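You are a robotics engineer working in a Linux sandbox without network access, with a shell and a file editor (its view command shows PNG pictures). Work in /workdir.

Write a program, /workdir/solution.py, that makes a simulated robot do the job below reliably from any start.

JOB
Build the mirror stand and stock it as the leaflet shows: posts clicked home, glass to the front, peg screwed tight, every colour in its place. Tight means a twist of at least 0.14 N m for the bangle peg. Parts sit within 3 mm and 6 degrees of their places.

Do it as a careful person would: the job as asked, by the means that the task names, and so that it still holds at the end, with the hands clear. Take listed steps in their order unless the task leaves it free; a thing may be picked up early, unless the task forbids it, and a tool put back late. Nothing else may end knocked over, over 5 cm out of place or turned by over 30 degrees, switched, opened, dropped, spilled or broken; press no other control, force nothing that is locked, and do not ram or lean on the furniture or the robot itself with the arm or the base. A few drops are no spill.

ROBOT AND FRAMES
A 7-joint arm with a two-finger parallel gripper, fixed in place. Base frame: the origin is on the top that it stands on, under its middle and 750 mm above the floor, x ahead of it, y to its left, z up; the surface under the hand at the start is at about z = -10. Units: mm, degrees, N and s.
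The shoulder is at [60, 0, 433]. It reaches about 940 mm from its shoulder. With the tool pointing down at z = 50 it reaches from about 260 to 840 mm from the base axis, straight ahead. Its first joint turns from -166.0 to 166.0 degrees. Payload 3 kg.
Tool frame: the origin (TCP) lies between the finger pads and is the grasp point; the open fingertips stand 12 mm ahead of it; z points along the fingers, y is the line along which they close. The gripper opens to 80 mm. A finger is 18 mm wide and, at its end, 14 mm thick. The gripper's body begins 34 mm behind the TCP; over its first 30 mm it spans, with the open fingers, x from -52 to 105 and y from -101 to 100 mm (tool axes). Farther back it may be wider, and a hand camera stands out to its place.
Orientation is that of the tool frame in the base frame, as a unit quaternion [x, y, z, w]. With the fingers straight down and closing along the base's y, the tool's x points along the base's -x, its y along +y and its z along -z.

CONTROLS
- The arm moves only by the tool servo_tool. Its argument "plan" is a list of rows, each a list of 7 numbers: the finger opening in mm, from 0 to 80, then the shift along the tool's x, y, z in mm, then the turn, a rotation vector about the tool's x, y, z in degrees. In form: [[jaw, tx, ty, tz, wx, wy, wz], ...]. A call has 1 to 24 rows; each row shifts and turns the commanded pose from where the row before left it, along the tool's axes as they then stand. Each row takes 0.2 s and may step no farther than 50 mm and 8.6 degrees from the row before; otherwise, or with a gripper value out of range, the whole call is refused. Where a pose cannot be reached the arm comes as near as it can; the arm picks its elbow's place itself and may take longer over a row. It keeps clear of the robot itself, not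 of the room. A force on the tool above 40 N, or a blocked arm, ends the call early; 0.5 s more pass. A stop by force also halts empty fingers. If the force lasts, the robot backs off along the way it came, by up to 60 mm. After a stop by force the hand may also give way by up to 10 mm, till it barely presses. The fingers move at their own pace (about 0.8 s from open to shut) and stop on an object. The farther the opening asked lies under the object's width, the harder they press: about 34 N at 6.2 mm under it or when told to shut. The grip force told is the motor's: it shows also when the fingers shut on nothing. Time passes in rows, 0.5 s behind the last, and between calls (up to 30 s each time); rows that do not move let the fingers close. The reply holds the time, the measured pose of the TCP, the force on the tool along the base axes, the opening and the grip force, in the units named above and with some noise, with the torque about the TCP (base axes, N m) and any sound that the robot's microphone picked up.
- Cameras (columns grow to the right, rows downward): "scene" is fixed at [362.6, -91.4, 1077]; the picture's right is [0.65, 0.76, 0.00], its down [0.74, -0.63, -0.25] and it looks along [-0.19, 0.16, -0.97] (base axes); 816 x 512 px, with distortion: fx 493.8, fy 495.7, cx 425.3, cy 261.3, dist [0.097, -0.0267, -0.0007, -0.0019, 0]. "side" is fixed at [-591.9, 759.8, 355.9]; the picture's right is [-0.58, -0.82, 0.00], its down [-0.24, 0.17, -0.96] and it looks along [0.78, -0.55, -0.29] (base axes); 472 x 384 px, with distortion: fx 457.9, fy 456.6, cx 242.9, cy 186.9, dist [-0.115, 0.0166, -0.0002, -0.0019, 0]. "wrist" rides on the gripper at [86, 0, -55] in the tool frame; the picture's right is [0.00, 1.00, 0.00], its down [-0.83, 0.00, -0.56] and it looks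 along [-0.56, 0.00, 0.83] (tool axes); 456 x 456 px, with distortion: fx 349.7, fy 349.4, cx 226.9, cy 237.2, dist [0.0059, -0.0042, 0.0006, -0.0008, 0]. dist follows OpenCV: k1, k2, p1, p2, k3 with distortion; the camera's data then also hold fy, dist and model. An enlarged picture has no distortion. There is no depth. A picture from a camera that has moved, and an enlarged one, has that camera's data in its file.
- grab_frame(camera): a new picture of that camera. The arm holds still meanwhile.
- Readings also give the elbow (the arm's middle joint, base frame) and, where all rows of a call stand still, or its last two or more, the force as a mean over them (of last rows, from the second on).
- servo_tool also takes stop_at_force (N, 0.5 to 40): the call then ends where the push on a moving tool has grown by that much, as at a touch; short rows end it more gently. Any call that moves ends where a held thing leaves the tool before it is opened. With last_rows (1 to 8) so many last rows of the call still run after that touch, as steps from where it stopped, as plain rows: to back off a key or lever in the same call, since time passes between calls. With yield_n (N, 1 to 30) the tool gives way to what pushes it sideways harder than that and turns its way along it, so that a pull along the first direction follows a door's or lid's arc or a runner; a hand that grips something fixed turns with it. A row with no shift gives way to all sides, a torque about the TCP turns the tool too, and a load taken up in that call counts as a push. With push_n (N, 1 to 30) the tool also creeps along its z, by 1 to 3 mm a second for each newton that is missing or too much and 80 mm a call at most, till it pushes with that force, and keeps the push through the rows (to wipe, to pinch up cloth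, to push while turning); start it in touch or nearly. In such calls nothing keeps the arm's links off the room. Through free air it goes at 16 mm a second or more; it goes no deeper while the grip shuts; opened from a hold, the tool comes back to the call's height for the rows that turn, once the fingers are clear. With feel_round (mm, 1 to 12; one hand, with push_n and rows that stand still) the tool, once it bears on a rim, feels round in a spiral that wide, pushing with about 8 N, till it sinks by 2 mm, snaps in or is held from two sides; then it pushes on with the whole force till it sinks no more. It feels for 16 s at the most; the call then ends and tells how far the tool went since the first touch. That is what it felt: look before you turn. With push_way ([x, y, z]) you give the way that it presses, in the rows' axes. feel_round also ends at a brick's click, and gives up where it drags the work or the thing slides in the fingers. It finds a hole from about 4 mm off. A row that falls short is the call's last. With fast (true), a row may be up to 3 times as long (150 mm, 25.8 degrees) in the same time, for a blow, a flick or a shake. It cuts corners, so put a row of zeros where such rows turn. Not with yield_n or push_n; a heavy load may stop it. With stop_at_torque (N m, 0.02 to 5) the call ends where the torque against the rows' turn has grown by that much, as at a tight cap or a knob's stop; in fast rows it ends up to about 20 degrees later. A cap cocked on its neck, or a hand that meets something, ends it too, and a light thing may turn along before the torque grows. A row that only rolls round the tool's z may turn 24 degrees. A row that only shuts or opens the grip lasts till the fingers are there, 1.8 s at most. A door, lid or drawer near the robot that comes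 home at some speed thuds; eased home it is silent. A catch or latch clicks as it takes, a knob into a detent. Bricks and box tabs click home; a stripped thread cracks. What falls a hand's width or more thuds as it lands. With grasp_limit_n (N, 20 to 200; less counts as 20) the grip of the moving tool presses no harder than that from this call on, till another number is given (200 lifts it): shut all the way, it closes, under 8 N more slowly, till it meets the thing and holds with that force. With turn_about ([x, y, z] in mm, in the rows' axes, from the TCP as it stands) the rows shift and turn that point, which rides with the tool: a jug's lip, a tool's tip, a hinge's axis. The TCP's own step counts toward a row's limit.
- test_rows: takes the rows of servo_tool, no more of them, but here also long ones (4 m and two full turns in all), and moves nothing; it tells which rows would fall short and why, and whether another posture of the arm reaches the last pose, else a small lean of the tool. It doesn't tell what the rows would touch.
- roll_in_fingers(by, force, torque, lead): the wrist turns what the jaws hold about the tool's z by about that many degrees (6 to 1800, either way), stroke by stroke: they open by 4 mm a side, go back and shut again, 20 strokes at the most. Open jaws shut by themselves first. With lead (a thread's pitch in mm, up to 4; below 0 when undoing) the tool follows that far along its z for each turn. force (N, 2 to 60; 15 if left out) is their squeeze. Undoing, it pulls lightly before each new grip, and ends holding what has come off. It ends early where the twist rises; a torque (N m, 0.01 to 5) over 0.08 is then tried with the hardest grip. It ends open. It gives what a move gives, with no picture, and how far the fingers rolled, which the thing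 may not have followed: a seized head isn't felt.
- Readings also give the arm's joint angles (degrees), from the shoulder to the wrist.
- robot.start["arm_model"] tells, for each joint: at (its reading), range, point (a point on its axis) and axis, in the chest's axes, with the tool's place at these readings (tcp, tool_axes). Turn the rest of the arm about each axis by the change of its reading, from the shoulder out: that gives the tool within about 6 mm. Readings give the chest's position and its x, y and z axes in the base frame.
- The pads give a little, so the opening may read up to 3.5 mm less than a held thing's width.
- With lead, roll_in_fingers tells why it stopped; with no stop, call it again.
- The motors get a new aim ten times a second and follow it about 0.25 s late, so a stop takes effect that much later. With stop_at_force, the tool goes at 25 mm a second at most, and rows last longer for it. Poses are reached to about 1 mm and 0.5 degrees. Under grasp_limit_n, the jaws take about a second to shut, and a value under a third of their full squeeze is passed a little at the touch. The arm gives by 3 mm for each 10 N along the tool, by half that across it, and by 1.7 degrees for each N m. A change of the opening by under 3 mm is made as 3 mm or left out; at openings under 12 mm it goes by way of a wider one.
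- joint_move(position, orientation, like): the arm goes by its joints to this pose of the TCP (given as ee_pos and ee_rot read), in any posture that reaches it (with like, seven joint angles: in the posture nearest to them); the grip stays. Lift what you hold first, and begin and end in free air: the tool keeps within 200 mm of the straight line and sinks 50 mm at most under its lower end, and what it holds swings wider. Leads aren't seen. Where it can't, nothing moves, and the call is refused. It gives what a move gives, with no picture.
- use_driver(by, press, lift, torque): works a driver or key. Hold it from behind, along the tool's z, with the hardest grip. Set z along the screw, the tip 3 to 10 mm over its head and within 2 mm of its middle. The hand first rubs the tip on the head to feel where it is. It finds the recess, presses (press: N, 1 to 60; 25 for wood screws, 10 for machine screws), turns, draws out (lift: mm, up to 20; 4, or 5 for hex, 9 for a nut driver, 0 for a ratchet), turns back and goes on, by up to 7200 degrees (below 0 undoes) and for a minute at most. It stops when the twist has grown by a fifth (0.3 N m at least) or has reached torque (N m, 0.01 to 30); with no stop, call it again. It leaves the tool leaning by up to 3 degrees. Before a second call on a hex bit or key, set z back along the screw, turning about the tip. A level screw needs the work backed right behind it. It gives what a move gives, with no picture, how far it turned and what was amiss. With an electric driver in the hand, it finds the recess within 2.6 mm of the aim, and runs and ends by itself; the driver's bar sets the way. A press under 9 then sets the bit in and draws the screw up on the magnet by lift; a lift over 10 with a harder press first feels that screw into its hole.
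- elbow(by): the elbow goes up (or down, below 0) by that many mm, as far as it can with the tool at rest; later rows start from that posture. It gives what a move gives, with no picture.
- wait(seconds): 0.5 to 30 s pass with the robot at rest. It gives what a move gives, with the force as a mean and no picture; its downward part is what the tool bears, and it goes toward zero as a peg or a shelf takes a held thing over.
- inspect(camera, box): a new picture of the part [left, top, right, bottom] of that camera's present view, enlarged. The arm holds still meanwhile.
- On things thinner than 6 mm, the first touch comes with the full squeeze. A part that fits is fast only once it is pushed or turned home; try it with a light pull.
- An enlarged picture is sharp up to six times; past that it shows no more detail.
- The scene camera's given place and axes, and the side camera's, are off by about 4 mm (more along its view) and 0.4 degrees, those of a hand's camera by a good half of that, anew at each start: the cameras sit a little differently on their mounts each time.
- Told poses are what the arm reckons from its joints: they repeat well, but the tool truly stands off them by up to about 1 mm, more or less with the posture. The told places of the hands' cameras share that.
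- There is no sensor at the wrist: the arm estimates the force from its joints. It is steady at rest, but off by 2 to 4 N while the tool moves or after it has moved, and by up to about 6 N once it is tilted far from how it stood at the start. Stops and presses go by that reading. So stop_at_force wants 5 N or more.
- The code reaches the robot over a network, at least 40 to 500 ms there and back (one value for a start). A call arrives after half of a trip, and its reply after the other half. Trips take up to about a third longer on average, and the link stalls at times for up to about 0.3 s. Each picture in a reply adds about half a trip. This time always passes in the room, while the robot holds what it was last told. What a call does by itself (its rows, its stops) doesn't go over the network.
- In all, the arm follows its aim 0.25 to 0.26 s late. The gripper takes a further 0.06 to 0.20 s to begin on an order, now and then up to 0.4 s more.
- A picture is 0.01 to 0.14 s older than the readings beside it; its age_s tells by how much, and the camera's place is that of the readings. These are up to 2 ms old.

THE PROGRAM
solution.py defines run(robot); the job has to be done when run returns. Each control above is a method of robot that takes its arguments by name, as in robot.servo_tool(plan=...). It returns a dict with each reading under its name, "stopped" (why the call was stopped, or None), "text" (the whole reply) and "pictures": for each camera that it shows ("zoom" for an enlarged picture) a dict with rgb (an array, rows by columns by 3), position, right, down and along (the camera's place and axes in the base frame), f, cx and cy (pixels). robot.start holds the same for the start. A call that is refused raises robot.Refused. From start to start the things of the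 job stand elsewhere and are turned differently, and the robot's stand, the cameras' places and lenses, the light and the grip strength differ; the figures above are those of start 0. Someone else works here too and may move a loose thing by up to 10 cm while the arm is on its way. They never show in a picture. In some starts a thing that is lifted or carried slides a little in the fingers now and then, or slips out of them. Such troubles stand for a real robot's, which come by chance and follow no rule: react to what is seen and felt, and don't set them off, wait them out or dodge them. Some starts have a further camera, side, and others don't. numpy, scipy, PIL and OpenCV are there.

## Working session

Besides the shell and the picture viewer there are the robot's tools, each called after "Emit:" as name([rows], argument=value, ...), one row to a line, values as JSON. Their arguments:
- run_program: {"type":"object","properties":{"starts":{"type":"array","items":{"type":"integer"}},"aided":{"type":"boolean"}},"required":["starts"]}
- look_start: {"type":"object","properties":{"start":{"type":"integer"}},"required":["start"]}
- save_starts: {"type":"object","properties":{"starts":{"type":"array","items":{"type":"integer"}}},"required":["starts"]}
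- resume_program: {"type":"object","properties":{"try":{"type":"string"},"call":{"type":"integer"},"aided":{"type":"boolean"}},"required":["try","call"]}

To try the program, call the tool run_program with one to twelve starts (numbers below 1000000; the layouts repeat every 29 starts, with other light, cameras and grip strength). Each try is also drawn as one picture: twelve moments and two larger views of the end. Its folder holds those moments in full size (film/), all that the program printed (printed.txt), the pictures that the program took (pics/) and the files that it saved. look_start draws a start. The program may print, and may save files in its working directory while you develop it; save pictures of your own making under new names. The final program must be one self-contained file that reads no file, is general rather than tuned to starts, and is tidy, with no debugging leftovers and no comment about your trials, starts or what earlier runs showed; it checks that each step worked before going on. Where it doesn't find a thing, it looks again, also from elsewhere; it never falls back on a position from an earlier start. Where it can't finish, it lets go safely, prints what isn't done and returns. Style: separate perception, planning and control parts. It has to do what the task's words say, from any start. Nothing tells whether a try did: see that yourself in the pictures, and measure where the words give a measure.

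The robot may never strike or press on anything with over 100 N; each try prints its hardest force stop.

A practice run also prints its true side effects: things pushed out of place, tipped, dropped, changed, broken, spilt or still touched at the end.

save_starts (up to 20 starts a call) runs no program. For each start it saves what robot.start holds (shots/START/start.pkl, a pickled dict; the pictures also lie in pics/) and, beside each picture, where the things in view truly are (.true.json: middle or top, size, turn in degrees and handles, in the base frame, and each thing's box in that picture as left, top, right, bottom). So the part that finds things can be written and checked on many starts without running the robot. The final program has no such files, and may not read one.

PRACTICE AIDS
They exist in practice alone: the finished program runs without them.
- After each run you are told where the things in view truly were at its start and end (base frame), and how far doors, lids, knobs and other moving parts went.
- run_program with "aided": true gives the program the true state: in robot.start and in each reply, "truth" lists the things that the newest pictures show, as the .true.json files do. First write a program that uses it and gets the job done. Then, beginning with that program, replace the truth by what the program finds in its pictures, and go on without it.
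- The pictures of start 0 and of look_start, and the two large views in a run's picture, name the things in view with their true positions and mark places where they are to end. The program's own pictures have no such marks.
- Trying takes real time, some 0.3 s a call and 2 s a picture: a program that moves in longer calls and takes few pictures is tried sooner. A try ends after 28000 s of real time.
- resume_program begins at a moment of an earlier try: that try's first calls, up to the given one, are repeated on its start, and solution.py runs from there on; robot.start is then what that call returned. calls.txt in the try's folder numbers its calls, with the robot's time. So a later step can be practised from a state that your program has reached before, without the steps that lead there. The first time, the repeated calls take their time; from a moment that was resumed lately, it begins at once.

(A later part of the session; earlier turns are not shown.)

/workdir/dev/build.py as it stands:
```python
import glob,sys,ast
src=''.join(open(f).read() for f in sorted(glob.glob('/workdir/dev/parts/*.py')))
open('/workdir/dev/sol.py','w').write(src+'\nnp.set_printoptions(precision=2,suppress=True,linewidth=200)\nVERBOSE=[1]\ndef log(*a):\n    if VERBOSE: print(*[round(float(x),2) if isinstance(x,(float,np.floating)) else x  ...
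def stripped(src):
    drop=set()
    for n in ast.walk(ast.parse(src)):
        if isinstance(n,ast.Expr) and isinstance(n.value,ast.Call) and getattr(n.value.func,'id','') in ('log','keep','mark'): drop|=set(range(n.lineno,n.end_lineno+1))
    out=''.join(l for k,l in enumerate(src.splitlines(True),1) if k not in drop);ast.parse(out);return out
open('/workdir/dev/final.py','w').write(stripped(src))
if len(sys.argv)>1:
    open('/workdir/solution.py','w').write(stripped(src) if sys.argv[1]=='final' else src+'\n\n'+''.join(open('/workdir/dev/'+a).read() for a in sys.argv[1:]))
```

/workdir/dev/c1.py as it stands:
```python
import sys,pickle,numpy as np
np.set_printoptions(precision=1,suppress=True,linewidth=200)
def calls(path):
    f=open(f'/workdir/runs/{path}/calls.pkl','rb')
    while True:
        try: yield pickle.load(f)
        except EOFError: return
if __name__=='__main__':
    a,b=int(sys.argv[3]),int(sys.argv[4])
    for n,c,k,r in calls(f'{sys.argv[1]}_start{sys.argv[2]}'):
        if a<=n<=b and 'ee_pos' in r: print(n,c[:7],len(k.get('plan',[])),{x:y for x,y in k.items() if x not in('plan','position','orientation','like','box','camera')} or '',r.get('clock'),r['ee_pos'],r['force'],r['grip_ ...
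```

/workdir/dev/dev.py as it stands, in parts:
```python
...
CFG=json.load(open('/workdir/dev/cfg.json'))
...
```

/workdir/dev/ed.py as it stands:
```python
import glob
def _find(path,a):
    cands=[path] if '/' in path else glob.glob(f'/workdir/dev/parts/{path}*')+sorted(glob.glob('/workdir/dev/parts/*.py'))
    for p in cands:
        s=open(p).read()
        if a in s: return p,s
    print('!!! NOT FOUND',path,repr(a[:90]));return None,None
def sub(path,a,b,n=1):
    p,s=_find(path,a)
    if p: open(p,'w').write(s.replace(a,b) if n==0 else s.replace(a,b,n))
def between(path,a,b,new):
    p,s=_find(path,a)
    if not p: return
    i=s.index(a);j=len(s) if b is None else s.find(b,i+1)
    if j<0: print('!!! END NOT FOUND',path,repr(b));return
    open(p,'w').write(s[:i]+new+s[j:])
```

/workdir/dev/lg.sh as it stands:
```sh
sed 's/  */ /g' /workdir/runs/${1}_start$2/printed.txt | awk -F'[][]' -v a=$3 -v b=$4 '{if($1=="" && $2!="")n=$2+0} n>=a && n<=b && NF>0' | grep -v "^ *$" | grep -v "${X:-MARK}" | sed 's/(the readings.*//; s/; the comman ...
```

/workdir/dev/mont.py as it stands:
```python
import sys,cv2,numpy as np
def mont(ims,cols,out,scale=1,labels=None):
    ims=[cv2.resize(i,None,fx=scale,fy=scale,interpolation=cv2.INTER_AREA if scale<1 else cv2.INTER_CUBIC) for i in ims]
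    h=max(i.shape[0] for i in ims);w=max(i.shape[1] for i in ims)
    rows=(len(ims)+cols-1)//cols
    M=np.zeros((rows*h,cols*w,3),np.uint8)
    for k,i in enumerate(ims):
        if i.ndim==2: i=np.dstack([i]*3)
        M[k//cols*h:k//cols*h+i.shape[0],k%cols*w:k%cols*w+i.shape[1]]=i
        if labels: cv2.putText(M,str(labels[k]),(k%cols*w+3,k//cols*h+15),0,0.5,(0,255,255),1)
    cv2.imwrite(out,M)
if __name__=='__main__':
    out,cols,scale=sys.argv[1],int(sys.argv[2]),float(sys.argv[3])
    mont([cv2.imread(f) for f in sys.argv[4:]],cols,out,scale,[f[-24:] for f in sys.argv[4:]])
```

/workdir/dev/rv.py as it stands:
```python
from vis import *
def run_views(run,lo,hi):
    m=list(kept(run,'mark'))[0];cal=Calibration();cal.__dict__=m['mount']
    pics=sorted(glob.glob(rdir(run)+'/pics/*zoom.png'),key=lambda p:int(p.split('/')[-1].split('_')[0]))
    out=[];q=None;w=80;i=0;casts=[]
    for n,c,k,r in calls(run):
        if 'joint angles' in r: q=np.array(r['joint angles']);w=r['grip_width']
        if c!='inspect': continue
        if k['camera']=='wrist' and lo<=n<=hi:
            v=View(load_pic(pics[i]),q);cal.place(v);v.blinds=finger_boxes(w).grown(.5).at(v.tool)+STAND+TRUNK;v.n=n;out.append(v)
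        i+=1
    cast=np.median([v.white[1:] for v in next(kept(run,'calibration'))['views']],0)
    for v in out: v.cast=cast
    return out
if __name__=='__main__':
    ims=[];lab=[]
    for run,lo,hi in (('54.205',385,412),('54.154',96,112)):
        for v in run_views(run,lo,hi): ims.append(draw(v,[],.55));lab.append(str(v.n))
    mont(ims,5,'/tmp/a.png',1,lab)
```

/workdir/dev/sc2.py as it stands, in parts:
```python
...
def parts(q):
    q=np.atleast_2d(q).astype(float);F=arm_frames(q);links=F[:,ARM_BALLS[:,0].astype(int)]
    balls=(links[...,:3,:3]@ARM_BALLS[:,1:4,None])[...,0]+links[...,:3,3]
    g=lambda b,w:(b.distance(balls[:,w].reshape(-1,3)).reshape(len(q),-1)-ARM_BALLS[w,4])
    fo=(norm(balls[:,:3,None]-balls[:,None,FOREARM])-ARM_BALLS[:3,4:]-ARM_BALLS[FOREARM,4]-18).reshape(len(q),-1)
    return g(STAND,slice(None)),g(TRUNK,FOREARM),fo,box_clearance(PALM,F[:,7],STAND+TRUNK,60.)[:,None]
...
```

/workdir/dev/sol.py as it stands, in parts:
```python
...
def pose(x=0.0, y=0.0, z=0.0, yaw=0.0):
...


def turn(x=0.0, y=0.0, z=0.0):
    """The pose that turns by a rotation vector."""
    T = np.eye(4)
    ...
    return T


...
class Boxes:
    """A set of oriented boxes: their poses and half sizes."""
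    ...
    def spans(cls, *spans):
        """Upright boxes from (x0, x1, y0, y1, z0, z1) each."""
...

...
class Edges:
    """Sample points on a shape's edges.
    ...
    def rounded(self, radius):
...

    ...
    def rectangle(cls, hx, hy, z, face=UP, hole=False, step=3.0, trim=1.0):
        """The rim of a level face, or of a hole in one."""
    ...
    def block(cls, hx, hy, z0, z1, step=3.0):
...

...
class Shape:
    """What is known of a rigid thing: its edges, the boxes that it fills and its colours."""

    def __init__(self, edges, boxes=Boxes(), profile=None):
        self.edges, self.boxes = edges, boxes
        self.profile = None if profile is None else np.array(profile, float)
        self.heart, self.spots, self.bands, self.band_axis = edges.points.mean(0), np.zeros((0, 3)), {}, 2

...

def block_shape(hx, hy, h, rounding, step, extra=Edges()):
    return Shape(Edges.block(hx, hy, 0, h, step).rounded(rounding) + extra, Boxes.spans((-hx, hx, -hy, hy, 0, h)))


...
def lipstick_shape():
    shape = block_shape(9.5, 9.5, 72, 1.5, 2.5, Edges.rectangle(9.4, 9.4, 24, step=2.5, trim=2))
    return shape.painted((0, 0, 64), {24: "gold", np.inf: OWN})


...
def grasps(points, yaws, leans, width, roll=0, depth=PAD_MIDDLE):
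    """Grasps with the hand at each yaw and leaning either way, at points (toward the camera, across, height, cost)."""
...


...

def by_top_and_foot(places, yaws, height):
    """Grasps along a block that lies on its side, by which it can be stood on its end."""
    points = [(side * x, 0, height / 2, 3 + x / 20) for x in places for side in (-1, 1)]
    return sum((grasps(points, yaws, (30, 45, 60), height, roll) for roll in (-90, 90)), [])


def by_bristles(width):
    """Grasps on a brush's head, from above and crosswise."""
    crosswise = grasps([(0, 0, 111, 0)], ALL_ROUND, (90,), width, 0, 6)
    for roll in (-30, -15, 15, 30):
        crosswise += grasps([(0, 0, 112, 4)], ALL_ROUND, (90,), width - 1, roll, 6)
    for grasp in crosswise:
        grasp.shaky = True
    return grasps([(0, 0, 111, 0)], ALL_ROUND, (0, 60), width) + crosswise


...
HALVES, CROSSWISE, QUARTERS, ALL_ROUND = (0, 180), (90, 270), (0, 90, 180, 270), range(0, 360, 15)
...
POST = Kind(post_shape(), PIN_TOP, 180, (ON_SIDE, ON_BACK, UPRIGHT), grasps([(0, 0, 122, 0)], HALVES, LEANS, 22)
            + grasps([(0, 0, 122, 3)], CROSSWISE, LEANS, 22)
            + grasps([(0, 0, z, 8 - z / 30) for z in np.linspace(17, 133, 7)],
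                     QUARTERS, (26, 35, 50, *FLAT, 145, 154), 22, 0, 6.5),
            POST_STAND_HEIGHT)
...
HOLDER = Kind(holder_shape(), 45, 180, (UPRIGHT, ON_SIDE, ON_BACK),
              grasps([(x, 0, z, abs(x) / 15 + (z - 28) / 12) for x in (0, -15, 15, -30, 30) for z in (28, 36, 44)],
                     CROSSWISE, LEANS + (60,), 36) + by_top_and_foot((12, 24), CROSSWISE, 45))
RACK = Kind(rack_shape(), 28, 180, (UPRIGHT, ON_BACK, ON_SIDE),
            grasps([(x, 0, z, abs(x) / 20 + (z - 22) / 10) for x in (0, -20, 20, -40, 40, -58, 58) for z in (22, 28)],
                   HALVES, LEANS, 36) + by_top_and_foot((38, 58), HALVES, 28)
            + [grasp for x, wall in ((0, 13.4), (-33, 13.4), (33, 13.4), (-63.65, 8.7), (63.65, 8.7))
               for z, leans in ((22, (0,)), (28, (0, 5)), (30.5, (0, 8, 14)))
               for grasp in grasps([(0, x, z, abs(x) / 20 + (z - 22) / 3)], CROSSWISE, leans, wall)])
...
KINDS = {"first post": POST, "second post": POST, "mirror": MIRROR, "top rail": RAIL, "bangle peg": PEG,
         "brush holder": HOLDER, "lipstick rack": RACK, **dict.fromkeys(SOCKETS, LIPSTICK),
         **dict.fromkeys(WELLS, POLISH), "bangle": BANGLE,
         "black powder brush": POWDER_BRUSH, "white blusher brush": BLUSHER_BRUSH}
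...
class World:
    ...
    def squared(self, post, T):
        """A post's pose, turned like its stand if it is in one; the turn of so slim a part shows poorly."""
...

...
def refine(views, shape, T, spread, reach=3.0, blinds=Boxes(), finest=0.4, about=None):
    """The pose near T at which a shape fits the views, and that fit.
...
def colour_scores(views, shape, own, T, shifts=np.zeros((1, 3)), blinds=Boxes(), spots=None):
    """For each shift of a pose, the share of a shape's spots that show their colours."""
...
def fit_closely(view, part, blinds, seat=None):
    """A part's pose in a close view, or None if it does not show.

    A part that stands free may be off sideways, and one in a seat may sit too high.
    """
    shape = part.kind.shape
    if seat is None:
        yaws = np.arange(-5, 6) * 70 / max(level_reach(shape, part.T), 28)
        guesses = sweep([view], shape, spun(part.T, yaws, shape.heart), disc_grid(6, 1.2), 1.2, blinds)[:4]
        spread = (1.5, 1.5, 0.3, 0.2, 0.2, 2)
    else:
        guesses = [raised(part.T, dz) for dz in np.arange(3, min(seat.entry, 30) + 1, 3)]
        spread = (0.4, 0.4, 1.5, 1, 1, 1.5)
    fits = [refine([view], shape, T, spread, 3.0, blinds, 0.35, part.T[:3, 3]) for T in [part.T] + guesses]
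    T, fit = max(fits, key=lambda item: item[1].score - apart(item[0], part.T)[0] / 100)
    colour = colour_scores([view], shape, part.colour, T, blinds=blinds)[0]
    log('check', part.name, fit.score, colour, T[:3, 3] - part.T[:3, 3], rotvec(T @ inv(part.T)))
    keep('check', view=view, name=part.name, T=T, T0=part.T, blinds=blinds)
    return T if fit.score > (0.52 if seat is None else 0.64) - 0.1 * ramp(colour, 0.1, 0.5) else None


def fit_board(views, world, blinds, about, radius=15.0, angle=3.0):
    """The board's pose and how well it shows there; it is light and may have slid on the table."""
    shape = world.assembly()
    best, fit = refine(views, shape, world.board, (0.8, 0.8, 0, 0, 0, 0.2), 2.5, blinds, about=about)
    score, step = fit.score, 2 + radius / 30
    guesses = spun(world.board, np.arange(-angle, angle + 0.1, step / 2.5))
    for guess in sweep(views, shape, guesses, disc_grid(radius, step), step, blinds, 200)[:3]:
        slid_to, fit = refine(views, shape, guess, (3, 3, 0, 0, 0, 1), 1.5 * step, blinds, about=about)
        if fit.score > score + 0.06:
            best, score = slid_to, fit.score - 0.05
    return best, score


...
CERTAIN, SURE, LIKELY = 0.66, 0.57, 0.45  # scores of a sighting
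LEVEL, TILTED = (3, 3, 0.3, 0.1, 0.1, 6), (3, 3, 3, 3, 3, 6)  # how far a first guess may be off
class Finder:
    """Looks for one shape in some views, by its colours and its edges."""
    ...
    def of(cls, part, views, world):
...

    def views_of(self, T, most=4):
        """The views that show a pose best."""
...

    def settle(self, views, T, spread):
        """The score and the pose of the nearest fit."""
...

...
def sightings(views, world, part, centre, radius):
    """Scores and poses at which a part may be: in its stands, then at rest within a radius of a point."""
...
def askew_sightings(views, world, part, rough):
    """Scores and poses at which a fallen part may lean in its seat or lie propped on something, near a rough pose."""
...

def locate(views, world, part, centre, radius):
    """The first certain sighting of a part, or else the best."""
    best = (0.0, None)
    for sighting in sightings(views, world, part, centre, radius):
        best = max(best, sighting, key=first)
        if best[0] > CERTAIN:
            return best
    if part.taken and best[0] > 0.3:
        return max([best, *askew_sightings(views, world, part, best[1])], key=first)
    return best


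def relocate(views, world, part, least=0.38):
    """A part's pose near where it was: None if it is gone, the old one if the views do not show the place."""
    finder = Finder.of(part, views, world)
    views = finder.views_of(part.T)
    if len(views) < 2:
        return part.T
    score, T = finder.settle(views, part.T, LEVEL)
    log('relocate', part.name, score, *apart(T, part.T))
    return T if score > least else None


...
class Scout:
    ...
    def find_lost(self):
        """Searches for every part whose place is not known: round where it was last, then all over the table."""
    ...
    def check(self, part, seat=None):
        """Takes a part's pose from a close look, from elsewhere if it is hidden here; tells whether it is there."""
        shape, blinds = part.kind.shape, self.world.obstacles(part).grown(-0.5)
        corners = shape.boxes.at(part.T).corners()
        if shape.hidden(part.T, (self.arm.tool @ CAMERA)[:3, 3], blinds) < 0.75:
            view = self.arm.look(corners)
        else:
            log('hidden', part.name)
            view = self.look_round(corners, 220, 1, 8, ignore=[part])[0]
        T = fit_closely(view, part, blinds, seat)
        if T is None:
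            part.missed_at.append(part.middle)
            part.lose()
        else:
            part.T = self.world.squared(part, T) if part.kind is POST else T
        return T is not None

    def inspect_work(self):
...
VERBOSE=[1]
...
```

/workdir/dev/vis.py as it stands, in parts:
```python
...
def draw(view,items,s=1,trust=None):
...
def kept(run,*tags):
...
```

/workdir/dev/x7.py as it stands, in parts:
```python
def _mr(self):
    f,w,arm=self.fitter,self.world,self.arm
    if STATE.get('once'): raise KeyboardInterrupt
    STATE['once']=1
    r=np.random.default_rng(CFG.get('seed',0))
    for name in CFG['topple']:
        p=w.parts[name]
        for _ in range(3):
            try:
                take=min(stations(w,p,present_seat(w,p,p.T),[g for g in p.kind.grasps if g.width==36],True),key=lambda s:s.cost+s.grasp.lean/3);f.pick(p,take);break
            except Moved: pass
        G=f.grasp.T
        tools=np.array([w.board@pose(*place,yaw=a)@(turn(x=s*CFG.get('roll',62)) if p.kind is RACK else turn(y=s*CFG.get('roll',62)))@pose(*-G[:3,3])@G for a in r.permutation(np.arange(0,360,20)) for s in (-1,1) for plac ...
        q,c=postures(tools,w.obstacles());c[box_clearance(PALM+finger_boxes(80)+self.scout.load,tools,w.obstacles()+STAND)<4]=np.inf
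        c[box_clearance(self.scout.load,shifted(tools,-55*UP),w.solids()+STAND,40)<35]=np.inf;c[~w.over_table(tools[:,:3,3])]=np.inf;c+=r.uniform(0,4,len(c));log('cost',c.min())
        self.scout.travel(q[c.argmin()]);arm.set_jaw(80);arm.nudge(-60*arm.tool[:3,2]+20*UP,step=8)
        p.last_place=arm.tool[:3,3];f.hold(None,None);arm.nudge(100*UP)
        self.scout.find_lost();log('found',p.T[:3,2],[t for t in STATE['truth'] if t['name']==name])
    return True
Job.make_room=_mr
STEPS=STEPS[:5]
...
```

```bash
cd /workdir/dev && grep -h "found\|==\|spot\|Setback\|cost\|check\|held\|placed\|TRUE" ../runs/064_start246/printed.txt | sed 's/  */ /g' | cut -c1-200; S=.5 python3 - <<'EOF'
from rv import *
print(open('vis.py').read()[:1500])
EOF
```

```text
[274] check brush holder 0.77 0.16 [ 0.08 0.46 -0.17] [ 0.01 0.01 -0.14]
[283] held 0.79 [-0.12 -0.13 -0.14] [-0.09 0.09 -0.11]
[283] cost 0.0
[298] spot brush holder 0.75 [ 121.02 -448.83 9.67 0.84 -0.54 0. ]
[298] found [ 0.84 -0.54 0. ] [{'name': 'brush holder', 'centre': [121.0, -449.0, 10.0], 'size': [36.0, 80.0, 45.0], 'yaw': 147.0, 'tilt': 90, 'foot_top_z': [-8.0, 28.0]}]
[302] check lipstick rack 0.85 0.41 [ 0.13 -0.38 0.54] [ 0.07 -0.01 0.02]
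[311] held 0.84 [ 0.08 -0.08 -0.3 ] [ 0. 0.26 -0.07]
[311] cost 0.04
[326] spot lipstick rack 0.67 [ 149.66 -237.87 9.5 0.35 0.94 -0. ]
[326] found [ 0.35 0.94 -0. ] [{'name': 'lipstick rack', 'centre': [150.0, -238.0, 10.0], 'size': [136.0, 36.0, 28.0], 'yaw': 160.0, 'tilt': 90, 'foot_top_z': [-8.0, 28.0]}]
[326] == brush holder 2.6 2.42 lean 90.0 [ -2.6 -13.5 22.5] h 0.0 [ -96.16 48.6 7.8 116.49 14.96 41.8 -160.76] [-62.6 55.44 -13.25 105.27 -30.27 69.92 -22.57]
[330] check brush holder 0.82 0.38 [0.71 0.24 0.33] [ 0.08 -0.05 -0.17]
[339] held 0.86 [-0.37 -0.32 -0.62] [-0.11 0.19 -0.18]
[342] held 0.79 [-0.42 -0.23 -0.4 ] [-0.11 0.12 -0.1 ]
[350] check brush holder 0.71 0.03 [ 0.23 0.09 -0.44] [ 0.1 0.2 -0.16]
[350] == brush holder 0.77 1.24 lean 22.0 [-0. -1.12 30.78] h 0.0 [-101.69 70.11 3. 76.03 15.51 99.8 12.46] [ -36.37 37.57 -5.27 138.46 124.92 21.71 -166.04]
[361] check brush holder 0.8 0.71 [ 0.47 0.24 -0.51] [-0.21 0.09 -0.3 ]
[370] held 0.76 [-0.44 -0.1 -0.06] [-0.2 -0.31 -0.07]
[385] held 0.86 [-0.03 -0.1 -0.78] [-0.09 0.1 -0.08]
[395] check brush holder 0.84 0.1 [-0.26 0.21 -0.21] [-0.02 0.3 -0.02]
[395] placed brush holder True 0.33 0.3
[395] == lipstick rack 3.07 3.5 lean 90.0 [-39.5 2.6 14. ] h 0.0 [-35.85 40.95 -16.19 149.18 -13.81 17.77 -16.34] [-133.04 45.4 43.79 143.9 72.16 31.27 -170.07]
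[399] check lipstick rack 0.81 0.8 [0.61 0.25 0.08] [-0.01 -0.06 0.25]
[408] held 0.76 [-3.53 0.68 6.27] [0.05 0.34 0.08]
[423] held 0.7 [ 0.05 0.11 -0.06] [ 0.07 -0.25 -0.09]
[426] held 0.71 [ 0.08 0.05 -0.11] [ 0.02 -0.12 -0.02]
[434] check lipstick rack 0.84 0.72 [-4.42 -0.44 -0.07] [-0.04 0. 1.39]
[434] == lipstick rack 1.31 0.43 lean 22.0 [-1.12 0. 24.78] h 0.0 [ -23.05 45.09 -16.13 150.99 -136.34 69.62 19.97] [ -73.94 41.56 6.58 133.58 7.03 25.94 -166.7 ]
[445] check lipstick rack 0.71 0.26 [-3. 0.78 -0.48] [-0.13 0.02 -0.24]
Setback: the lipstick rack has shifted
[446] == lipstick rack 1.31 0.43 lean 22.0 [-1.12 0. 24.78] h 0.0 [ -22.7 45.31 -16.36 151.2 -136.06 69.74 20.39] [ -73.94 41.56 6.58 133.58 7.03 25.94 -166.7 ]
[450] check lipstick rack 0.74 0.26 [-0.18 -0.34 -0.39] [ 0.03 -0.02 -0.71]
[459] held 0.75 [-0.36 -0.09 0.01] [-0.28 -0.18 -0.04]
[474] held 0.83 [-0.27 0.03 -0.22] [-0.38 -0.2 -0.12]
[482] check lipstick rack 0.81 0.43 [ 0.32 0.86 -0.33] [ 0.1 0.01 -0.24]
[482] == lipstick rack 0.38 0.06 lean 0.0 [ 0. 0. 25.] h 0.0 [-64.13 41.41 0.06 145.39 0. -6.7 -65.45] [-54.7 41.51 0. 136.48 0. 2.01 -56.3 ]
[486] check lipstick rack 0.83 0.46 [ 0.35 -1.03 -0.14] [-0.02 -0.31 0.05]
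[495] held 0.82 [-0.67 -0.13 -0.16] [ 0.26 0.21 -0.04]
[499] held 0.86 [-0.63 -0.13 -0.23] [ 0.23 0.46 -0.09]
[508] check lipstick rack 0.84 0.59 [ 0.15 -0.15 0.15] [ 0.11 -1.67 0.06]
[508] placed lipstick rack True 0.34 1.67
from sol import *
from mont import mont
import pickle,json,glob
def load_pic(path):
    d=json.load(open(path[:-4]+'.json'));d['rgb']=cv2.imread(path)[...,::-1];return d
def draw(view,items,s=1,trust=None):
    im=cv2.resize(np.ascontiguousarray(view.rgb[...,::-1]).astype(np.uint8),None,fx=s,fy=s,interpolation=cv2.INTER_CUBIC)
    for shape,T in items:
        rows=shape.visible(apply(inv(T),view.eye))
        for u,v in (view.project(apply(T,rows[:,:3]))+.5)*s-.5:
            if abs(u)<5000 and abs(v)<5000: cv2.circle(im,(int(u*16),int(v*16)),12,(0,255,0),-1,cv2.LINE_AA,4)
    return im
def ortho(view,T,x0,x1,y0,y1,res,grid=10):
    xs=np.arange(x0,x1,res);ys=np.arange(y1,y0,-res);X,Y=np.meshgrid(xs,ys)
    im=sample(view.rgb,view.project(apply(T,np.dstack([X,Y,0*X]))))[...,::-1]
    im=np.ascontiguousarray(255*(im/255)**.75).astype(np.uint8)
    if grid:
      o=im.copy()
      for g in np.arange(np.ceil(x0/grid)*grid,x1,grid):
        u=int(round((g-x0)/res));cv2.line(o,(u,0),(u,9999),(0,255,0),1)
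      for g in np.arange(np.ceil(y0/grid)*grid,y1,grid):
        u=int(round((y1-g)/res));cv2.line(o,(0,u),(9999,u),(0,255,0),1)
      im=cv2.addWeighted(im,.75,o,.25,0)
      for g in np.arange(np.ceil(x0/grid)*grid,x1,grid): cv2.putText(im,'%g'%g,(int((g-x0)/res)+1,10),0,.33,(0,255,255))
      for g in np.arange(np.ceil(y0/grid)*grid,y1,grid): cv2.putText(im,'%g'%g,(0,int((y1-g)/res)-1),0,.33,(0,255,255))
    return im
def revive(d,mount=None):
    v=View.__new__(View);v.__dict
```

View /workdir/runs/064_start246/film.png

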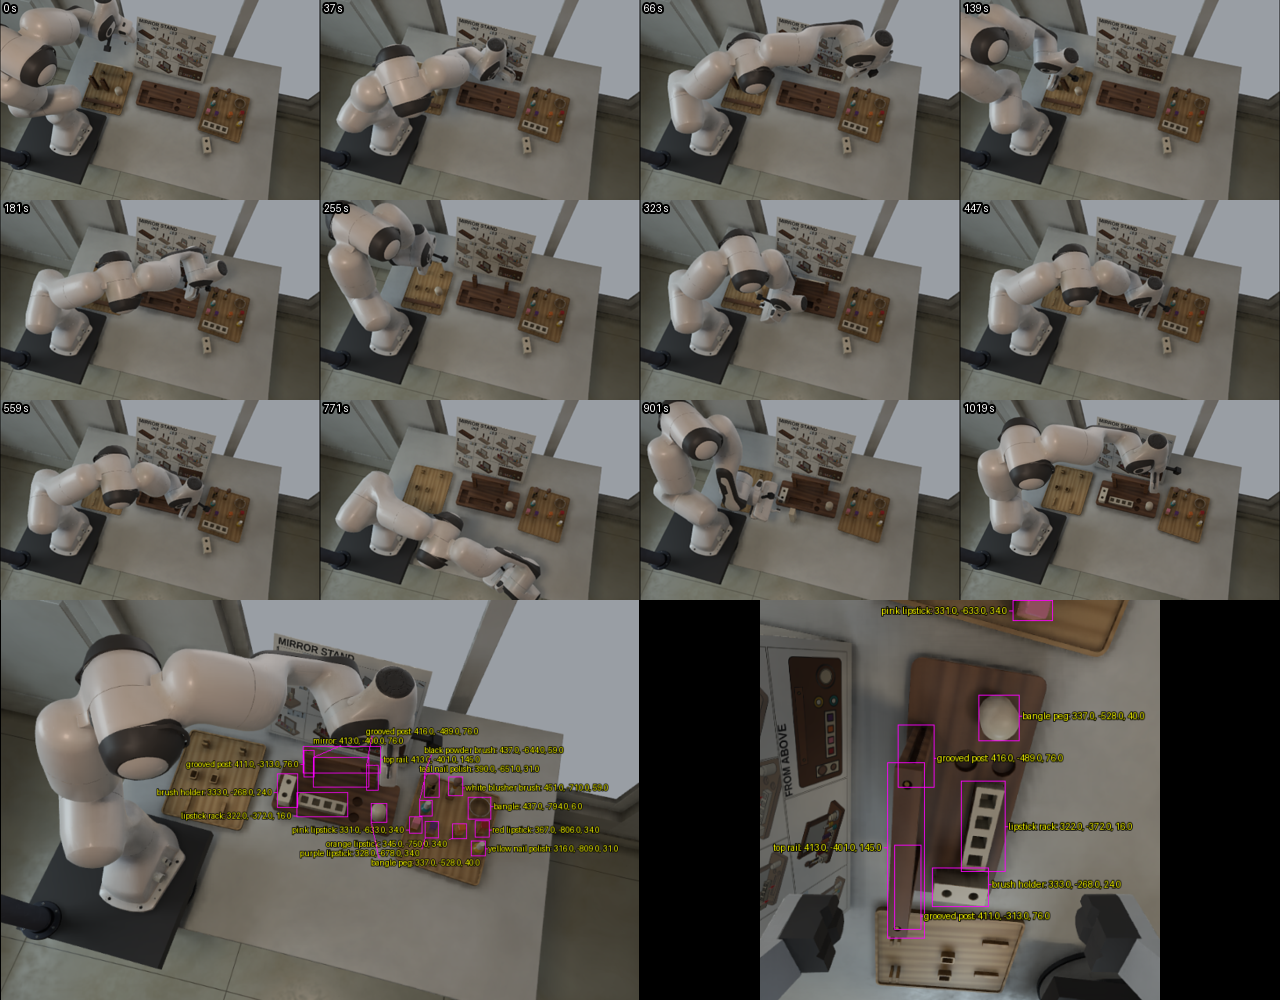

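```bash
cd /workdir/dev && python3 - <<'EOF'
from ed import *
sub('20','''        self.edges, self.boxes = edges, boxes
''','''        self.edges, self.boxes, self.holes = edges + holes, boxes, holes
''')
sub('20','''edges, boxes=Boxes(), profile=None):''','''edges, boxes=Boxes(), profile=None, holes=Edges()):''')
sub('20','''def block_shape(hx, hy, h, rounding, step, extra=Edges()):
    return Shape(Edges.block(hx, hy, 0, h, step).rounded(rounding) + extra, Boxes.spans((-hx, hx, -hy, hy, 0, h)))''',
'''def block_shape(hx, hy, h, rounding, step, holes=Edges()):
    return Shape(Edges.block(hx, hy, 0, h, step).rounded(rounding), Boxes.spans((-hx, hx, -hy, hy, 0, h)), holes=holes)''')
sub('20','''    shape = block_shape(9.5, 9.5, 72, 1.5, 2.5, Edges.rectangle(9.4, 9.4, 24, step=2.5, trim=2))
''','''    shape = block_shape(9.5, 9.5, 72, 1.5, 2.5)
    shape.edges += Edges.rectangle(9.4, 9.4, 24, step=2.5, trim=2)
''')
between('20','def by_top_and_foot','def by_bristles','''def to_upend(places, yaws, width, height):
    """Grasps along a block that lies on its side or its top, by which it can be stood on its end."""
    points = [(side * x, 0, height / 2, 3 + x / 20) for x in places for side in (-1, 1)]
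    return sum((grasps(points, yaws, (30, 45, 60), height, roll) for roll in (-90, 90)),
               grasps(points, yaws, (120, 135, 150), width, depth=6))


''')
sub('20','by_top_and_foot((12, 24), CROSSWISE, 45)','to_upend((12, 24), CROSSWISE, 36, 45)')
sub('20','by_top_and_foot((38, 58), HALVES, 28)','to_upend((38, 58), HALVES, 36, 28)')
between('34','def locate(views','def relocate(views','''def holes_show(finder, T):
    """How much speaks for a block's holes being where a pose has them; below zero if more speaks against it."""
    holes = Shape(finder.shape.holes, finder.shape.boxes)
    fit = refine(finder.views_of(T) or finder.views, holes, T, (0.5, 0.5, 0.5, 0, 0, 0), 3.0, finder.blinds, 0.8)[1]
    return fit.evidence - 0.4 * fit.weight.sum()


def locate(views, world, part, centre, radius):
    """The first certain sighting of a part, or else the best; a block that has fallen may have turned over."""
    score, T = 0.0, None
    for sighting in sightings(views, world, part, centre, radius):
        score, T = max((score, T), sighting, key=first)
        if score > CERTAIN:
            break
    if part.taken and 0.3 < score < CERTAIN:
        score, T = max([(score, T), *askew_sightings(views, world, part, T)], key=first)
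    if part.taken and score and part.kind in (RACK, HOLDER):
        over = T @ pose(z=part.kind.height) @ turn(x=180)
        T = max(T, over, key=functools.partial(holes_show, Finder.of(part, views, world)))
    return score, T


''')
EOF
grep -n "def to_upend" -B3 -A10 parts/20_kit.py | tail -6; grep -n "def relocate(" -B4 parts/34_finder.py; python3 build.py; cat > hs.py <<'EOF'
from vis import *
import sol
VERBOSE.clear() if 'VERBOSE' in globals() else 0
R=[]
runs=[p.split('/')[3].replace('_start','.') for p in sorted(glob.glob('/workdir/runs/0[56]*/kept.pkl'))]
for run in runs[::-1][:45]:
    for tag in ('survey','search'):
        for d in kept(run,tag):
            W=d['world']
            for name in ('brush holder','lipstick rack'):
                if tag=='search' and d['name']!=name: continue
                p=W.parts[name];p.taken=False;V=d['views']
                c=W.stock_tray[:3,3] if tag=='survey' else p.last_place
                if tag=='survey': V=V[-6:-3]
                s,T=locate(V,W,p,c,330)
                if s<.45: continue
                f=Finder.of(p,V,W);over=T@pose(z=p.kind.height)@turn(x=180)
                a,b=holes_show(f,T),holes_show(f,over)
                R.append(a-b)
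                if tag=='search' or a-b<8: print(run,tag,name,round(s,2),T[:3,2].round(1),round(a,1),round(b,1),round(f.settle(f.views_of(T),over,LEVEL)[0],2),flush=True)
print(len(R),np.percentile(R,[0,5,50]))
EOF
timeout 560 python3 hs.py 2>&1 | grep -v "^\[" | tail -30
```

```text
274-
275-
276-def by_bristles(width):
277-    """Grasps on a brush's head, from above and crosswise."""
278-    crosswise = grasps([(0, 0, 111, 0)], ALL_ROUND, (90,), width, 0, 6)
279-    for roll in (-30, -15, 15, 30):
152-        T = max(T, over, key=functools.partial(holes_show, Finder.of(part, views, world)))
153-    return score, T
154-
155-
156:def relocate(views, world, part, least=0.38):
064.246 search brush holder 0.75 [ 0.8 -0.5  0. ] 10.5 7.7 0.74
064.246 search lipstick rack 0.67 [ 0.3  0.9 -0. ] 0.0 3.0 0.53
062.314 search lipstick rack 0.72 [0.  0.2 1. ] 40.7 0.0 0.72
054.304 search brush holder 0.76 [-0. -0.  1.] 33.8 0.0 0.77
054.216 search lipstick rack 0.85 [-0.  0.  1.] 47.4 0.0 0.8
054.216 search brush holder 0.7 [ 0. -0.  1.] 27.3 0.0 0.7
84 [-2.96 14.36 34.51]
```

```bash
cd /workdir/dev && python3 - <<'EOF'
from ed import *
between('34','def holes_show(','def relocate(views','''def locate(views, world, part, centre, radius):
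    """The first certain sighting of a part, or else the best."""
    best = (0.0, None)
    for sighting in sightings(views, world, part, centre, radius):
        best = max(best, sighting, key=first)
        if best[0] > CERTAIN:
            return best
    if part.taken and best[0] > 0.3:
        return max([best, *askew_sightings(views, world, part, best[1])], key=first)
    return best


''')
sub('30','''def fit_board(views''','''def holes_show(view, shape, T, blinds):
    """How much speaks for a block's holes being where a pose has them; below zero if more speaks against it."""
    fit = refine([view], Shape(shape.holes, shape.boxes), T, (0.5, 0.5, 0.5, 0, 0, 0), 2.0, blinds)[1]
    return fit.evidence - 0.5 * fit.weight.sum()


def right_way_up(view, kind, T, blinds):
    """A fallen block's pose, turned over if its holes clearly are on the other side."""
    over = T @ pose(z=kind.height) @ turn(x=180)
    return over if holes_show(view, kind.shape, over, blinds) > holes_show(view, kind.shape, T, blinds) + 4 else T


def fit_board(views''')
sub('62','''        else:
            part.T = self.world.squared(part, T) if part.kind is POST else T
''','''        elif part.kind in (RACK, HOLDER) and part.taken and seat is None:
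            part.T = right_way_up(view, part.kind, T, blinds)
        else:
            part.T = self.world.squared(part, T) if part.kind is POST else T
''')
EOF
python3 build.py; cat > hs.py <<'EOF'
from vis import *
R={}
runs=[p.split('/')[3].replace('_start','.') for p in sorted(glob.glob('/workdir/runs/0[56]*/kept.pkl'))]
for run in runs[::-1]:
    for d in kept(run,'check'):
        if d['name'] not in ('brush holder','lipstick rack'): continue
        k=KINDS[d['name']];T=d['T'];v=d['view'];over=T@pose(z=k.height)@turn(x=180)
        a,b=(holes_show(v,k.shape,S,d['blinds']) for S in (T,over))
        sides=[T@pose(z=k.height/2)@(turn(x=s) if k is RACK else turn(y=s))@pose(z=18-k.height) for s in (90,-90)]
        c=[round(holes_show(v,k.shape,S,d['blinds']),1) for S in sides]
        R.setdefault(d['name'],[]).append(a-b)
        if run.startswith('064') or a-b<3: print(run,d['n'],d['name'],T[:3,2].round(1),round(a,1),round(b,1),c)
for k,r in R.items(): print(k,len(r),np.percentile(r,[0,5,50]))
EOF
timeout 560 python3 hs.py 2>&1 | grep -v "^\[" | tail -40
```

```text
064.246 274 brush holder [ 0. -0.  1.] 13.6 0.0 [np.float64(0.0), np.float64(0.0)]
064.246 302 lipstick rack [ 0. -0.  1.] 12.6 0.0 [np.float64(0.0), np.float64(0.0)]
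064.246 330 brush holder [ 0.8 -0.5  0. ] 0.0 0.0 [np.float64(0.0), np.float64(-8.9)]
064.246 350 brush holder [-0.5 -0.9  0. ] 0.0 0.0 [np.float64(0.0), np.float64(-7.7)]
064.246 361 brush holder [-0.5 -0.9  0. ] 9.2 0.0 [np.float64(0.0), np.float64(0.0)]
064.246 395 brush holder [0. 0. 1.] 9.4 0.0 [np.float64(0.0), np.float64(0.0)]
064.246 399 lipstick rack [0.3 0.9 0. ] 0.0 0.0 [np.float64(0.0), np.float64(-8.0)]
064.246 434 lipstick rack [-0.1  1.  -0. ] 0.0 0.0 [np.float64(0.0), np.float64(-13.8)]
064.246 445 lipstick rack [-0.  1. -0.] 9.1 0.0 [np.float64(0.0), np.float64(0.0)]
064.246 450 lipstick rack [-0.  1. -0.] 9.9 0.0 [np.float64(0.0), np.float64(0.0)]
064.246 482 lipstick rack [ 0. -0.  1.] 9.4 0.0 [np.float64(0.0), np.float64(0.0)]
064.246 486 lipstick rack [-0. -0.  1.] 15.1 0.0 [np.float64(0.0), np.float64(-7.8)]
064.246 508 lipstick rack [-0. -0.  1.] 13.2 0.0 [np.float64(1.6), np.float64(0.0)]
054.304 346 brush holder [0. 0. 1.] -7.4 0.0 [np.float64(0.0), np.float64(0.0)]
054.216 378 brush holder [-0. -0.  1.] -12.6 0.0 [np.float64(0.0), np.float64(0.0)]
050.205 396 brush holder [-0.  0.  1.] -7.4 0.0 [np.float64(0.0), np.float64(0.0)]
brush holder 115 [-12.57   9.33  13.32]
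lipstick rack 113 [ 0.    8.85 13.13]
```

```bash
cd /workdir/dev && bash lg.sh 054 304 346 346 | cut -c1-90; bash lg.sh 054 216 378 378| cut -c1-90; bash lg.sh 050 205 396 396| cut -c1-90; python3 - <<'EOF'
s=open('x7.py').read()
s=s.replace("self.scout.find_lost();","self.scout.find_lost()\n        if CFG.get('flip') and abs(p.T[2,2])<.5: p.T=p.T@pose(z=p.kind.height)@(turn(x=180) if p.kind is RACK else turn(y=180))\n        ")
open('x7.py','w').write(s)
EOF
echo '{"aided":1,"setbacks":5,"script":"x7.py","resume":["062_start250",331],"roll":66,"seed":3,"flip":1,"topple":["brush holder","lipstick rack"]}' > cfg.json; python3 build.py dev.py
```

```text
[346] check brush holder 0.17 0.0 [ 0.16 -0.66 -0.05] [-0.01 -0.01 -0.78]
Setback: the brush holder is not where it was
[378] check brush holder 0.07 0.01 [0.49 0.34 0.02] [ 0. 0.02 -0.35]
Setback: the brush holder is not where it was
[396] check brush holder 0.25 0.07 [ 4.32 -3.1 0.04] [ 0. -0.02 1.1 ]
Setback: the brush holder is not where it was
```

Emit:
resume_program(try="062_start250", call=331, aided=true)

```text
start 250: the program ran to its end; ended at 763 s after 127 calls; force stops 0; side effects: none; picture: runs/065_start250/film.png
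truly, at the start (base frame, mm): mirror middle [844.0, -319.0, 63.0], turned -172.0 degrees; top rail middle [817.0, -136.0, 15.0], turned -172.0 degrees; bangle middle [138.0, -351.0, 9.0], turned -177.0 degrees; lipstick rack middle [293.0, -6.0, 9.0], turned -11.0 degrees; brush holder middle [114.0, -197.0, 24.0], turned -177.0 degrees; red lipstick middle [117.0, -294.0, 37.0], turned 10.0 degrees; pink lipstick middle [262.0, -217.0, 37.0], turned -128.0 degrees; orange lipstick middle [154.0, -285.0, 37.0], turned -177.0 degrees; purple lipstick middle [208.0, -246.0, 37.0], turned 73.0 degrees; teal nail polish middle [292.0, -260.0, 34.0], turned -157.0 degrees; yellow nail polish middle [214.0, -292.0, 34.0], turned -177.0 degrees; black powder brush middle [249.0, -439.0, 6.0], turned 69.0 degrees; white blusher brush middle [223.0, -356.0, 63.0], turned -177.0 degrees; grooved post middle [889.0, -211.0, 75.0], turned -172.0 degrees; grooved post middle [829.0, -220.0, 75.0], turned -172.0 degrees; bangle peg middle [760.0, -230.0, 27.0], turned 8.0 degrees
truly, at the end (base frame, mm): mirror middle [516.0, -325.0, 79.0], turned -177.0 degrees; top rail middle [517.0, -325.0, 148.0], turned -177.0 degrees; bangle middle [138.0, -351.0, 9.0], turned -177.0 degrees; lipstick rack middle [544.0, -234.0, 19.0], turned -177.0 degrees; brush holder middle [647.0, -242.0, 28.0], turned -177.0 degrees; red lipstick middle [117.0, -294.0, 37.0], turned 10.0 degrees; pink lipstick middle [262.0, -217.0, 37.0], turned -128.0 degrees; orange lipstick middle [154.0, -285.0, 37.0], turned -177.0 degrees; purple lipstick middle [208.0, -246.0, 37.0], turned 73.0 degrees; teal nail polish middle [292.0, -260.0, 34.0], turned -157.0 degrees; yellow nail polish middle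 [214.0, -292.0, 34.0], turned -177.0 degrees; black powder brush middle [249.0, -439.0, 6.0], turned 69.0 degrees; white blusher brush middle [223.0, -356.0, 63.0], turned -177.0 degrees; grooved post middle [604.0, -321.0, 79.0], turned -177.0 degrees; grooved post middle [428.0, -330.0, 79.0], turned -177.0 degrees; bangle peg middle [387.0, -252.0, 43.0], turned -149.0 degrees
                                                                                                                                                                                                                                                                                                                                                                                                                                                                                                                                                                                                                                                                                                                                                                                                                                                                                                                                                                                                                                                                                                                                                                                                                                                                                                                                                                                                                                                                                                                                                                                                                                                                                                                                                                                                                                                                                                                                                                                                                                                                                                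                                                                                                                                                                                                                                                                                                                                                                                                                                  
open: ['red lipstick', 'pink lipstick', 'orange lipstick'] 608 s
```

```bash
cd /workdir/dev && grep -h "found\|==\|spot\|Setback\|cost\|placed\|TRUE" ../runs/065_start250/printed.txt | sed 's/  */ /g' | cut -c1-170; echo '{"aided":1,"setbacks":5,"script":"x7.py","resume":["062_start246",269],"roll":62,"flip":1,"topple":["brush holder","lipstick rack"]}' > cfg.json; python3 build.py dev.py
```

```text
[345] cost 0.12
[360] spot brush holder 0.67 [ 439.08 -115.5 17.23 -0. 0. 1. ]
[360] found [-0. 0. 1.] [{'name': 'brush holder', 'centre': [440.0, -115.0, 18.0], 'size': [36.0, 80.0, 45.0], 'yaw': -146.0, 'tilt': 0, 'foot_top_z': [-5.0, 40.0]}]
[374] cost 0.03
[401] spot lipstick rack 0.73 [ 544.35 -136.96 20.06 -0. 0.18 0.98]
[401] found [-0. 0.18 0.98] [{'name': 'lipstick rack', 'centre': [545.0, -136.0, 21.0], 'size': [136.0, 36.0, 28.0], 'yaw': -82.0, 'tilt': 10, 'foot_top_z': [-5.0, 47.0]}
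[401] == lipstick rack 0.94 0.06 lean 0.0 [ 0. 0. 25.] h 0.0 [ 0.99 44.7 -13.63 129.43 -6.42 4.89 -10.37] [-25.86 45.97 0. 121.27 0. 12.76 61.42]
[428] placed lipstick rack True 0.59 1.09
[428] == brush holder 0.41 0.89 lean 0.0 [ 0. 0. 39.] h 6.0 [ -16.88 38.08 -0.04 146.94 0. -4.99 -140.84] [ -22.42 52.07 0. 101.04 0. 26.89 -115.23]
[454] placed brush holder True 1.03 0.19
```

Emit:
resume_program(try="062_start246", call=269, aided=true)

```text
start 246: the program ran to its end; ended at 1485 s after 344 calls; force stops 0; side effects: none; picture: runs/066_start246/film.png
truly, at the start (base frame, mm): mirror middle [419.0, -49.0, 60.0], turned -87.0 degrees; top rail middle [234.0, -57.0, 12.0], turned -87.0 degrees; bangle middle [437.0, -794.0, 6.0], turned -93.0 degrees; lipstick rack middle [265.0, -689.0, 12.0], turned -93.0 degrees; brush holder middle [156.0, -668.0, 14.0], turned 111.0 degrees; red lipstick middle [367.0, -806.0, 34.0], turned 10.0 degrees; pink lipstick middle [331.0, -633.0, 34.0], turned -93.0 degrees; orange lipstick middle [345.0, -750.0, 34.0], turned 21.0 degrees; purple lipstick middle [328.0, -678.0, 34.0], turned -93.0 degrees; teal nail polish middle [390.0, -651.0, 31.0], turned -93.0 degrees; yellow nail polish middle [316.0, -809.0, 31.0], turned -53.0 degrees; black powder brush middle [437.0, -644.0, 59.0], turned 128.0 degrees; white blusher brush middle [451.0, -710.0, 59.0], turned -93.0 degrees; grooved post middle [316.0, 6.0, 72.0], turned -87.0 degrees; grooved post middle [319.0, -54.0, 72.0], turned -87.0 degrees; bangle peg middle [322.0, -124.0, 24.0], turned 93.0 degrees
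truly, at the end (base frame, mm): mirror middle [413.0, -400.0, 76.0], turned -88.0 degrees; top rail middle [413.0, -401.0, 145.0], turned 92.0 degrees; bangle middle [437.0, -794.0, 6.0], turned -93.0 degrees; lipstick rack middle [322.0, -372.0, 16.0], turned 91.0 degrees; brush holder middle [333.0, -268.0, 24.0], turned 92.0 degrees; red lipstick middle [367.0, -806.0, 34.0], turned 10.0 degrees; pink lipstick middle [331.0, -633.0, 34.0], turned -93.0 degrees; orange lipstick middle [345.0, -750.0, 34.0], turned 21.0 degrees; purple lipstick middle [328.0, -678.0, 34.0], turned -93.0 degrees; teal nail polish middle [390.0, -651.0, 31.0], turned -93.0 degrees; yellow nail polish middle [316.0, -809.0, 31.0], turned -53.0 degrees; black powder brush middle [437.0, -644.0, 59.0], turned 128.0 degrees; white blusher brush middle [451.0, -710.0, 59.0], turned -93.0 degrees; grooved post middle [416.0, -489.0, 76.0], turned -88.0 degrees; grooved post middle [411.0, -313.0, 76.0], turned -88.0 degrees; bangle peg middle [337.0, -528.0, 40.0], turned 68.0 degrees
                                                                                                                                                                                                                                                                                                                                                                                                                                                                                                                                                                                                                                                                                                                                                                                                                                                                                                                                                                                                                                                                                                                                                                                                                                                                                                                                                                      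                                                                                                                                                                                                                                                                                                                                                                                                                                                                                                                                                                                                                                                                                                                                                                                                                                                                                                                                                                                                                                                                                                                                                            
open: ['red lipstick', 'pink lipstick', 'orange lipstick'] 793 s
```

```bash
cd /workdir/dev && grep -h "found\|==\|spot\|Setback\|cost\|placed\|TRUE" ../runs/066_start246/printed.txt | sed 's/  */ /g' | cut -c1-110; python3 - <<'EOF'
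from c1 import *
t=[r['truth'] for n,c,k,r in calls('066_start246') if r.get('truth')][-1]
print([x for x in t if x['name'] in('brush holder','lipstick rack')])
EOF
```

```text
[283] cost 0.0
[298] spot brush holder 0.79 [ 129.46 -463.14 14.45 0. 0. 1. ]
[298] found [0. 0. 1.] [{'name': 'brush holder', 'centre': [130.0, -463.0, 14.0], 'size': [36.0, 80.0, 45.0], 
[311] cost 0.04
[326] spot lipstick rack 0.62 [ 153.77 -236.47 9.32 0.1 0.99 0. ]
[326] found [-0.1 -0.99 -0. ] [{'name': 'lipstick rack', 'centre': [154.0, -236.0, 10.0], 'size': [136.0, 36.0
[326] == brush holder 0.08 0.06 lean 0.0 [ 0. 0. 31.] h 0.0 [-81.38 42.85 -0.05 133.81 0. 3.24 86.35] [-44.45 
[354] placed brush holder True 0.34 0.06
[354] == lipstick rack 3.11 3.06 lean 90.0 [-39.5 -2.6 14. ] h 0.0 [-20.9 43.53 -22.49 152.17 -6.83 11.85 -28.
[382] == lipstick rack 2.72 5.67 lean 40.0 [-59.93 0. 30.3 ] h 9.0 [-29.98 28.01 -15.58 141.47 -67.06 46.33 -1
Setback: the lipstick rack is not where it was
[399] spot lipstick rack 0.47 [ 236.93 -360.99 59.9 -0.85 -0.52 0. ]
[405] spot lipstick rack 0.5 [ 237.21 -360.92 59.71 -0.86 -0.51 0. ]
[414] spot lipstick rack 0.2 [ 236.9 -360.36 60.07 0.84 0.54 0. ]
[424] spot lipstick rack 0.45 [ 237.02 -360.92 59.92 -0.85 -0.53 0. ]
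[430] spot lipstick rack 0.5 [ 237.24 -360.67 60.18 -0.85 -0.53 0. ]
[439] spot lipstick rack 0.69 [ 318.93 -263.19 118.86 0.03 -1. 0.01]
[439] == lipstick rack 2.92 5.66 lean 40.0 [-59.93 0. 30.3 ] h 9.0 [ -62.38 26.29 6.91 126.5 17.84 74.1 -155.2
Setback: the lipstick rack is not where it was
[454] spot lipstick rack 0.47 [ 236.71 -360.62 59.77 -0.85 -0.53 0. ]
[460] spot lipstick rack 0.55 [ 237.19 -360.65 59.9 -0.85 -0.53 0. ]
[470] spot lipstick rack 0.41 [ 237.16 -360.73 59.95 -0.84 -0.55 0. ]
[476] spot lipstick rack 0.48 [ 237.31 -360.75 59.98 -0.85 -0.52 0. ]
[485] spot lipstick rack 0.42 [ 328.04 -261.72 115.12 -0.02 1. -0. ]
[491] spot lipstick rack 0.0 None
[500] spot lipstick rack 0.27 [ 236.35 -360.41 60.03 -0.84 -0.54 0. ]
[511] spot lipstick rack 0.37 [228.8 391.58 6.13 -0. 0. 1. ]
[517] spot lipstick rack 0.0 None
[528] spot lipstick rack 0.21 [ 336.24 -598.32 9.95 -0.06 -1. 0. ]
[539] spot lipstick rack 0.0 None
[549] spot lipstick rack 0.47 [ 237.35 -360.75 59.8 -0.84 -0.54 0. ]
[555] spot lipstick rack 0.53 [ 237.42 -360.66 59.82 -0.85 -0.53 0. ]
[555] == lipstick rack 0.33 0.18 lean 7.0 [-0.37 0. 24.98] h 0.0 [-99.52 57.42 8.46 113.6 51. 83.02 11.77] [ -
[581] == lipstick rack 0.38 0.06 lean 0.0 [ 0. 0. 25.] h 0.0 [-64.23 41.45 0.02 145.29 0. -6.71 -65.79] [-54.7
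[608] placed lipstick rack True 0.26 1.65
[{'name': 'lipstick rack', 'centre': [322.0, -372.0, 16.0], 'size': [136.0, 36.0, 28.0], 'yaw': 91.0, 'tilt': 0, 'foot_top_z': [2.0, 30.0]}, {'name': 'brush holder', 'centre': [333.0, -268.0, 24.0], 'size': [36.0, 80.0, 45.0], 'yaw': 92.0, 'tilt': 0, 'foot_top_z': [2.0, 47.0]}]
```

```bash
cd /workdir/dev && python3 - <<'EOF'
from ed import *
sub('62','''        elif part.kind in (RACK, HOLDER) and part.taken and seat is None:
            part.T = right_way_up(view, part.kind, T, blinds)
''','')
sub('30','''    colour = colour_scores([view], shape, part.colour, T, blinds=blinds)[0]
''','''    if seat is None and part.taken and part.kind in (RACK, HOLDER):
        T, fit = refine([view], shape, right_way_up(view, part.kind, T, blinds), spread, 1.5, blinds, 0.35)
    colour = colour_scores([view], shape, part.colour, T, blinds=blinds)[0]
''')
EOF
python3 build.py; python3 - <<'EOF'
from vis import *
ims=[];lab=[]
for d in kept('66.246','search'):
    if d['n'] in (399,439):
        W=d['world'];p=W.parts['lipstick rack'];V=d['views'];c=np.mean([v.eye+v.T[:3,2]*400 for v in V],0)
        s,T=locate(V,W,p,c,330);f=Finder.of(p,V,W);vs=f.views_of(T)
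        _,fit=refine(vs,p.kind.shape,T,LEVEL,6,f.blinds,.8)
        print(d['n'],s,len(vs),fit.score,fit.strict_score,fit.evidence,colour_scores(vs,p.kind.shape,None,T,blinds=f.blinds),[v.white for v in V])
        for v in V: ims.append(draw(v,[(p.kind.shape,T)],.55));lab.append(str(d['n'])+' used'*(v in vs))
mont(ims,3,'/tmp/a.png',1,lab)
EOF
```

```text
399 0.46796628522026507 3 0.7499202097523052 0.707339774813219 77.01897485532663 [0.59] [array([4.78, 0.03, 0.06], dtype=float32), array([4.79, 0.03, 0.06], dtype=float32), array([4.76, 0.02, 0.06], dtype=float32)]
439 0.22265073298205787 3 0.38164198102196045 0.24700880396886102 27.349977742281165 [0.83] [array([ 4.93, -0.04, -0.  ], dtype=float32), array([ 4.88, -0.04,  0.  ], dtype=float32), array([ 4.96, -0.04,  0.  ], dtype=float32)]
```

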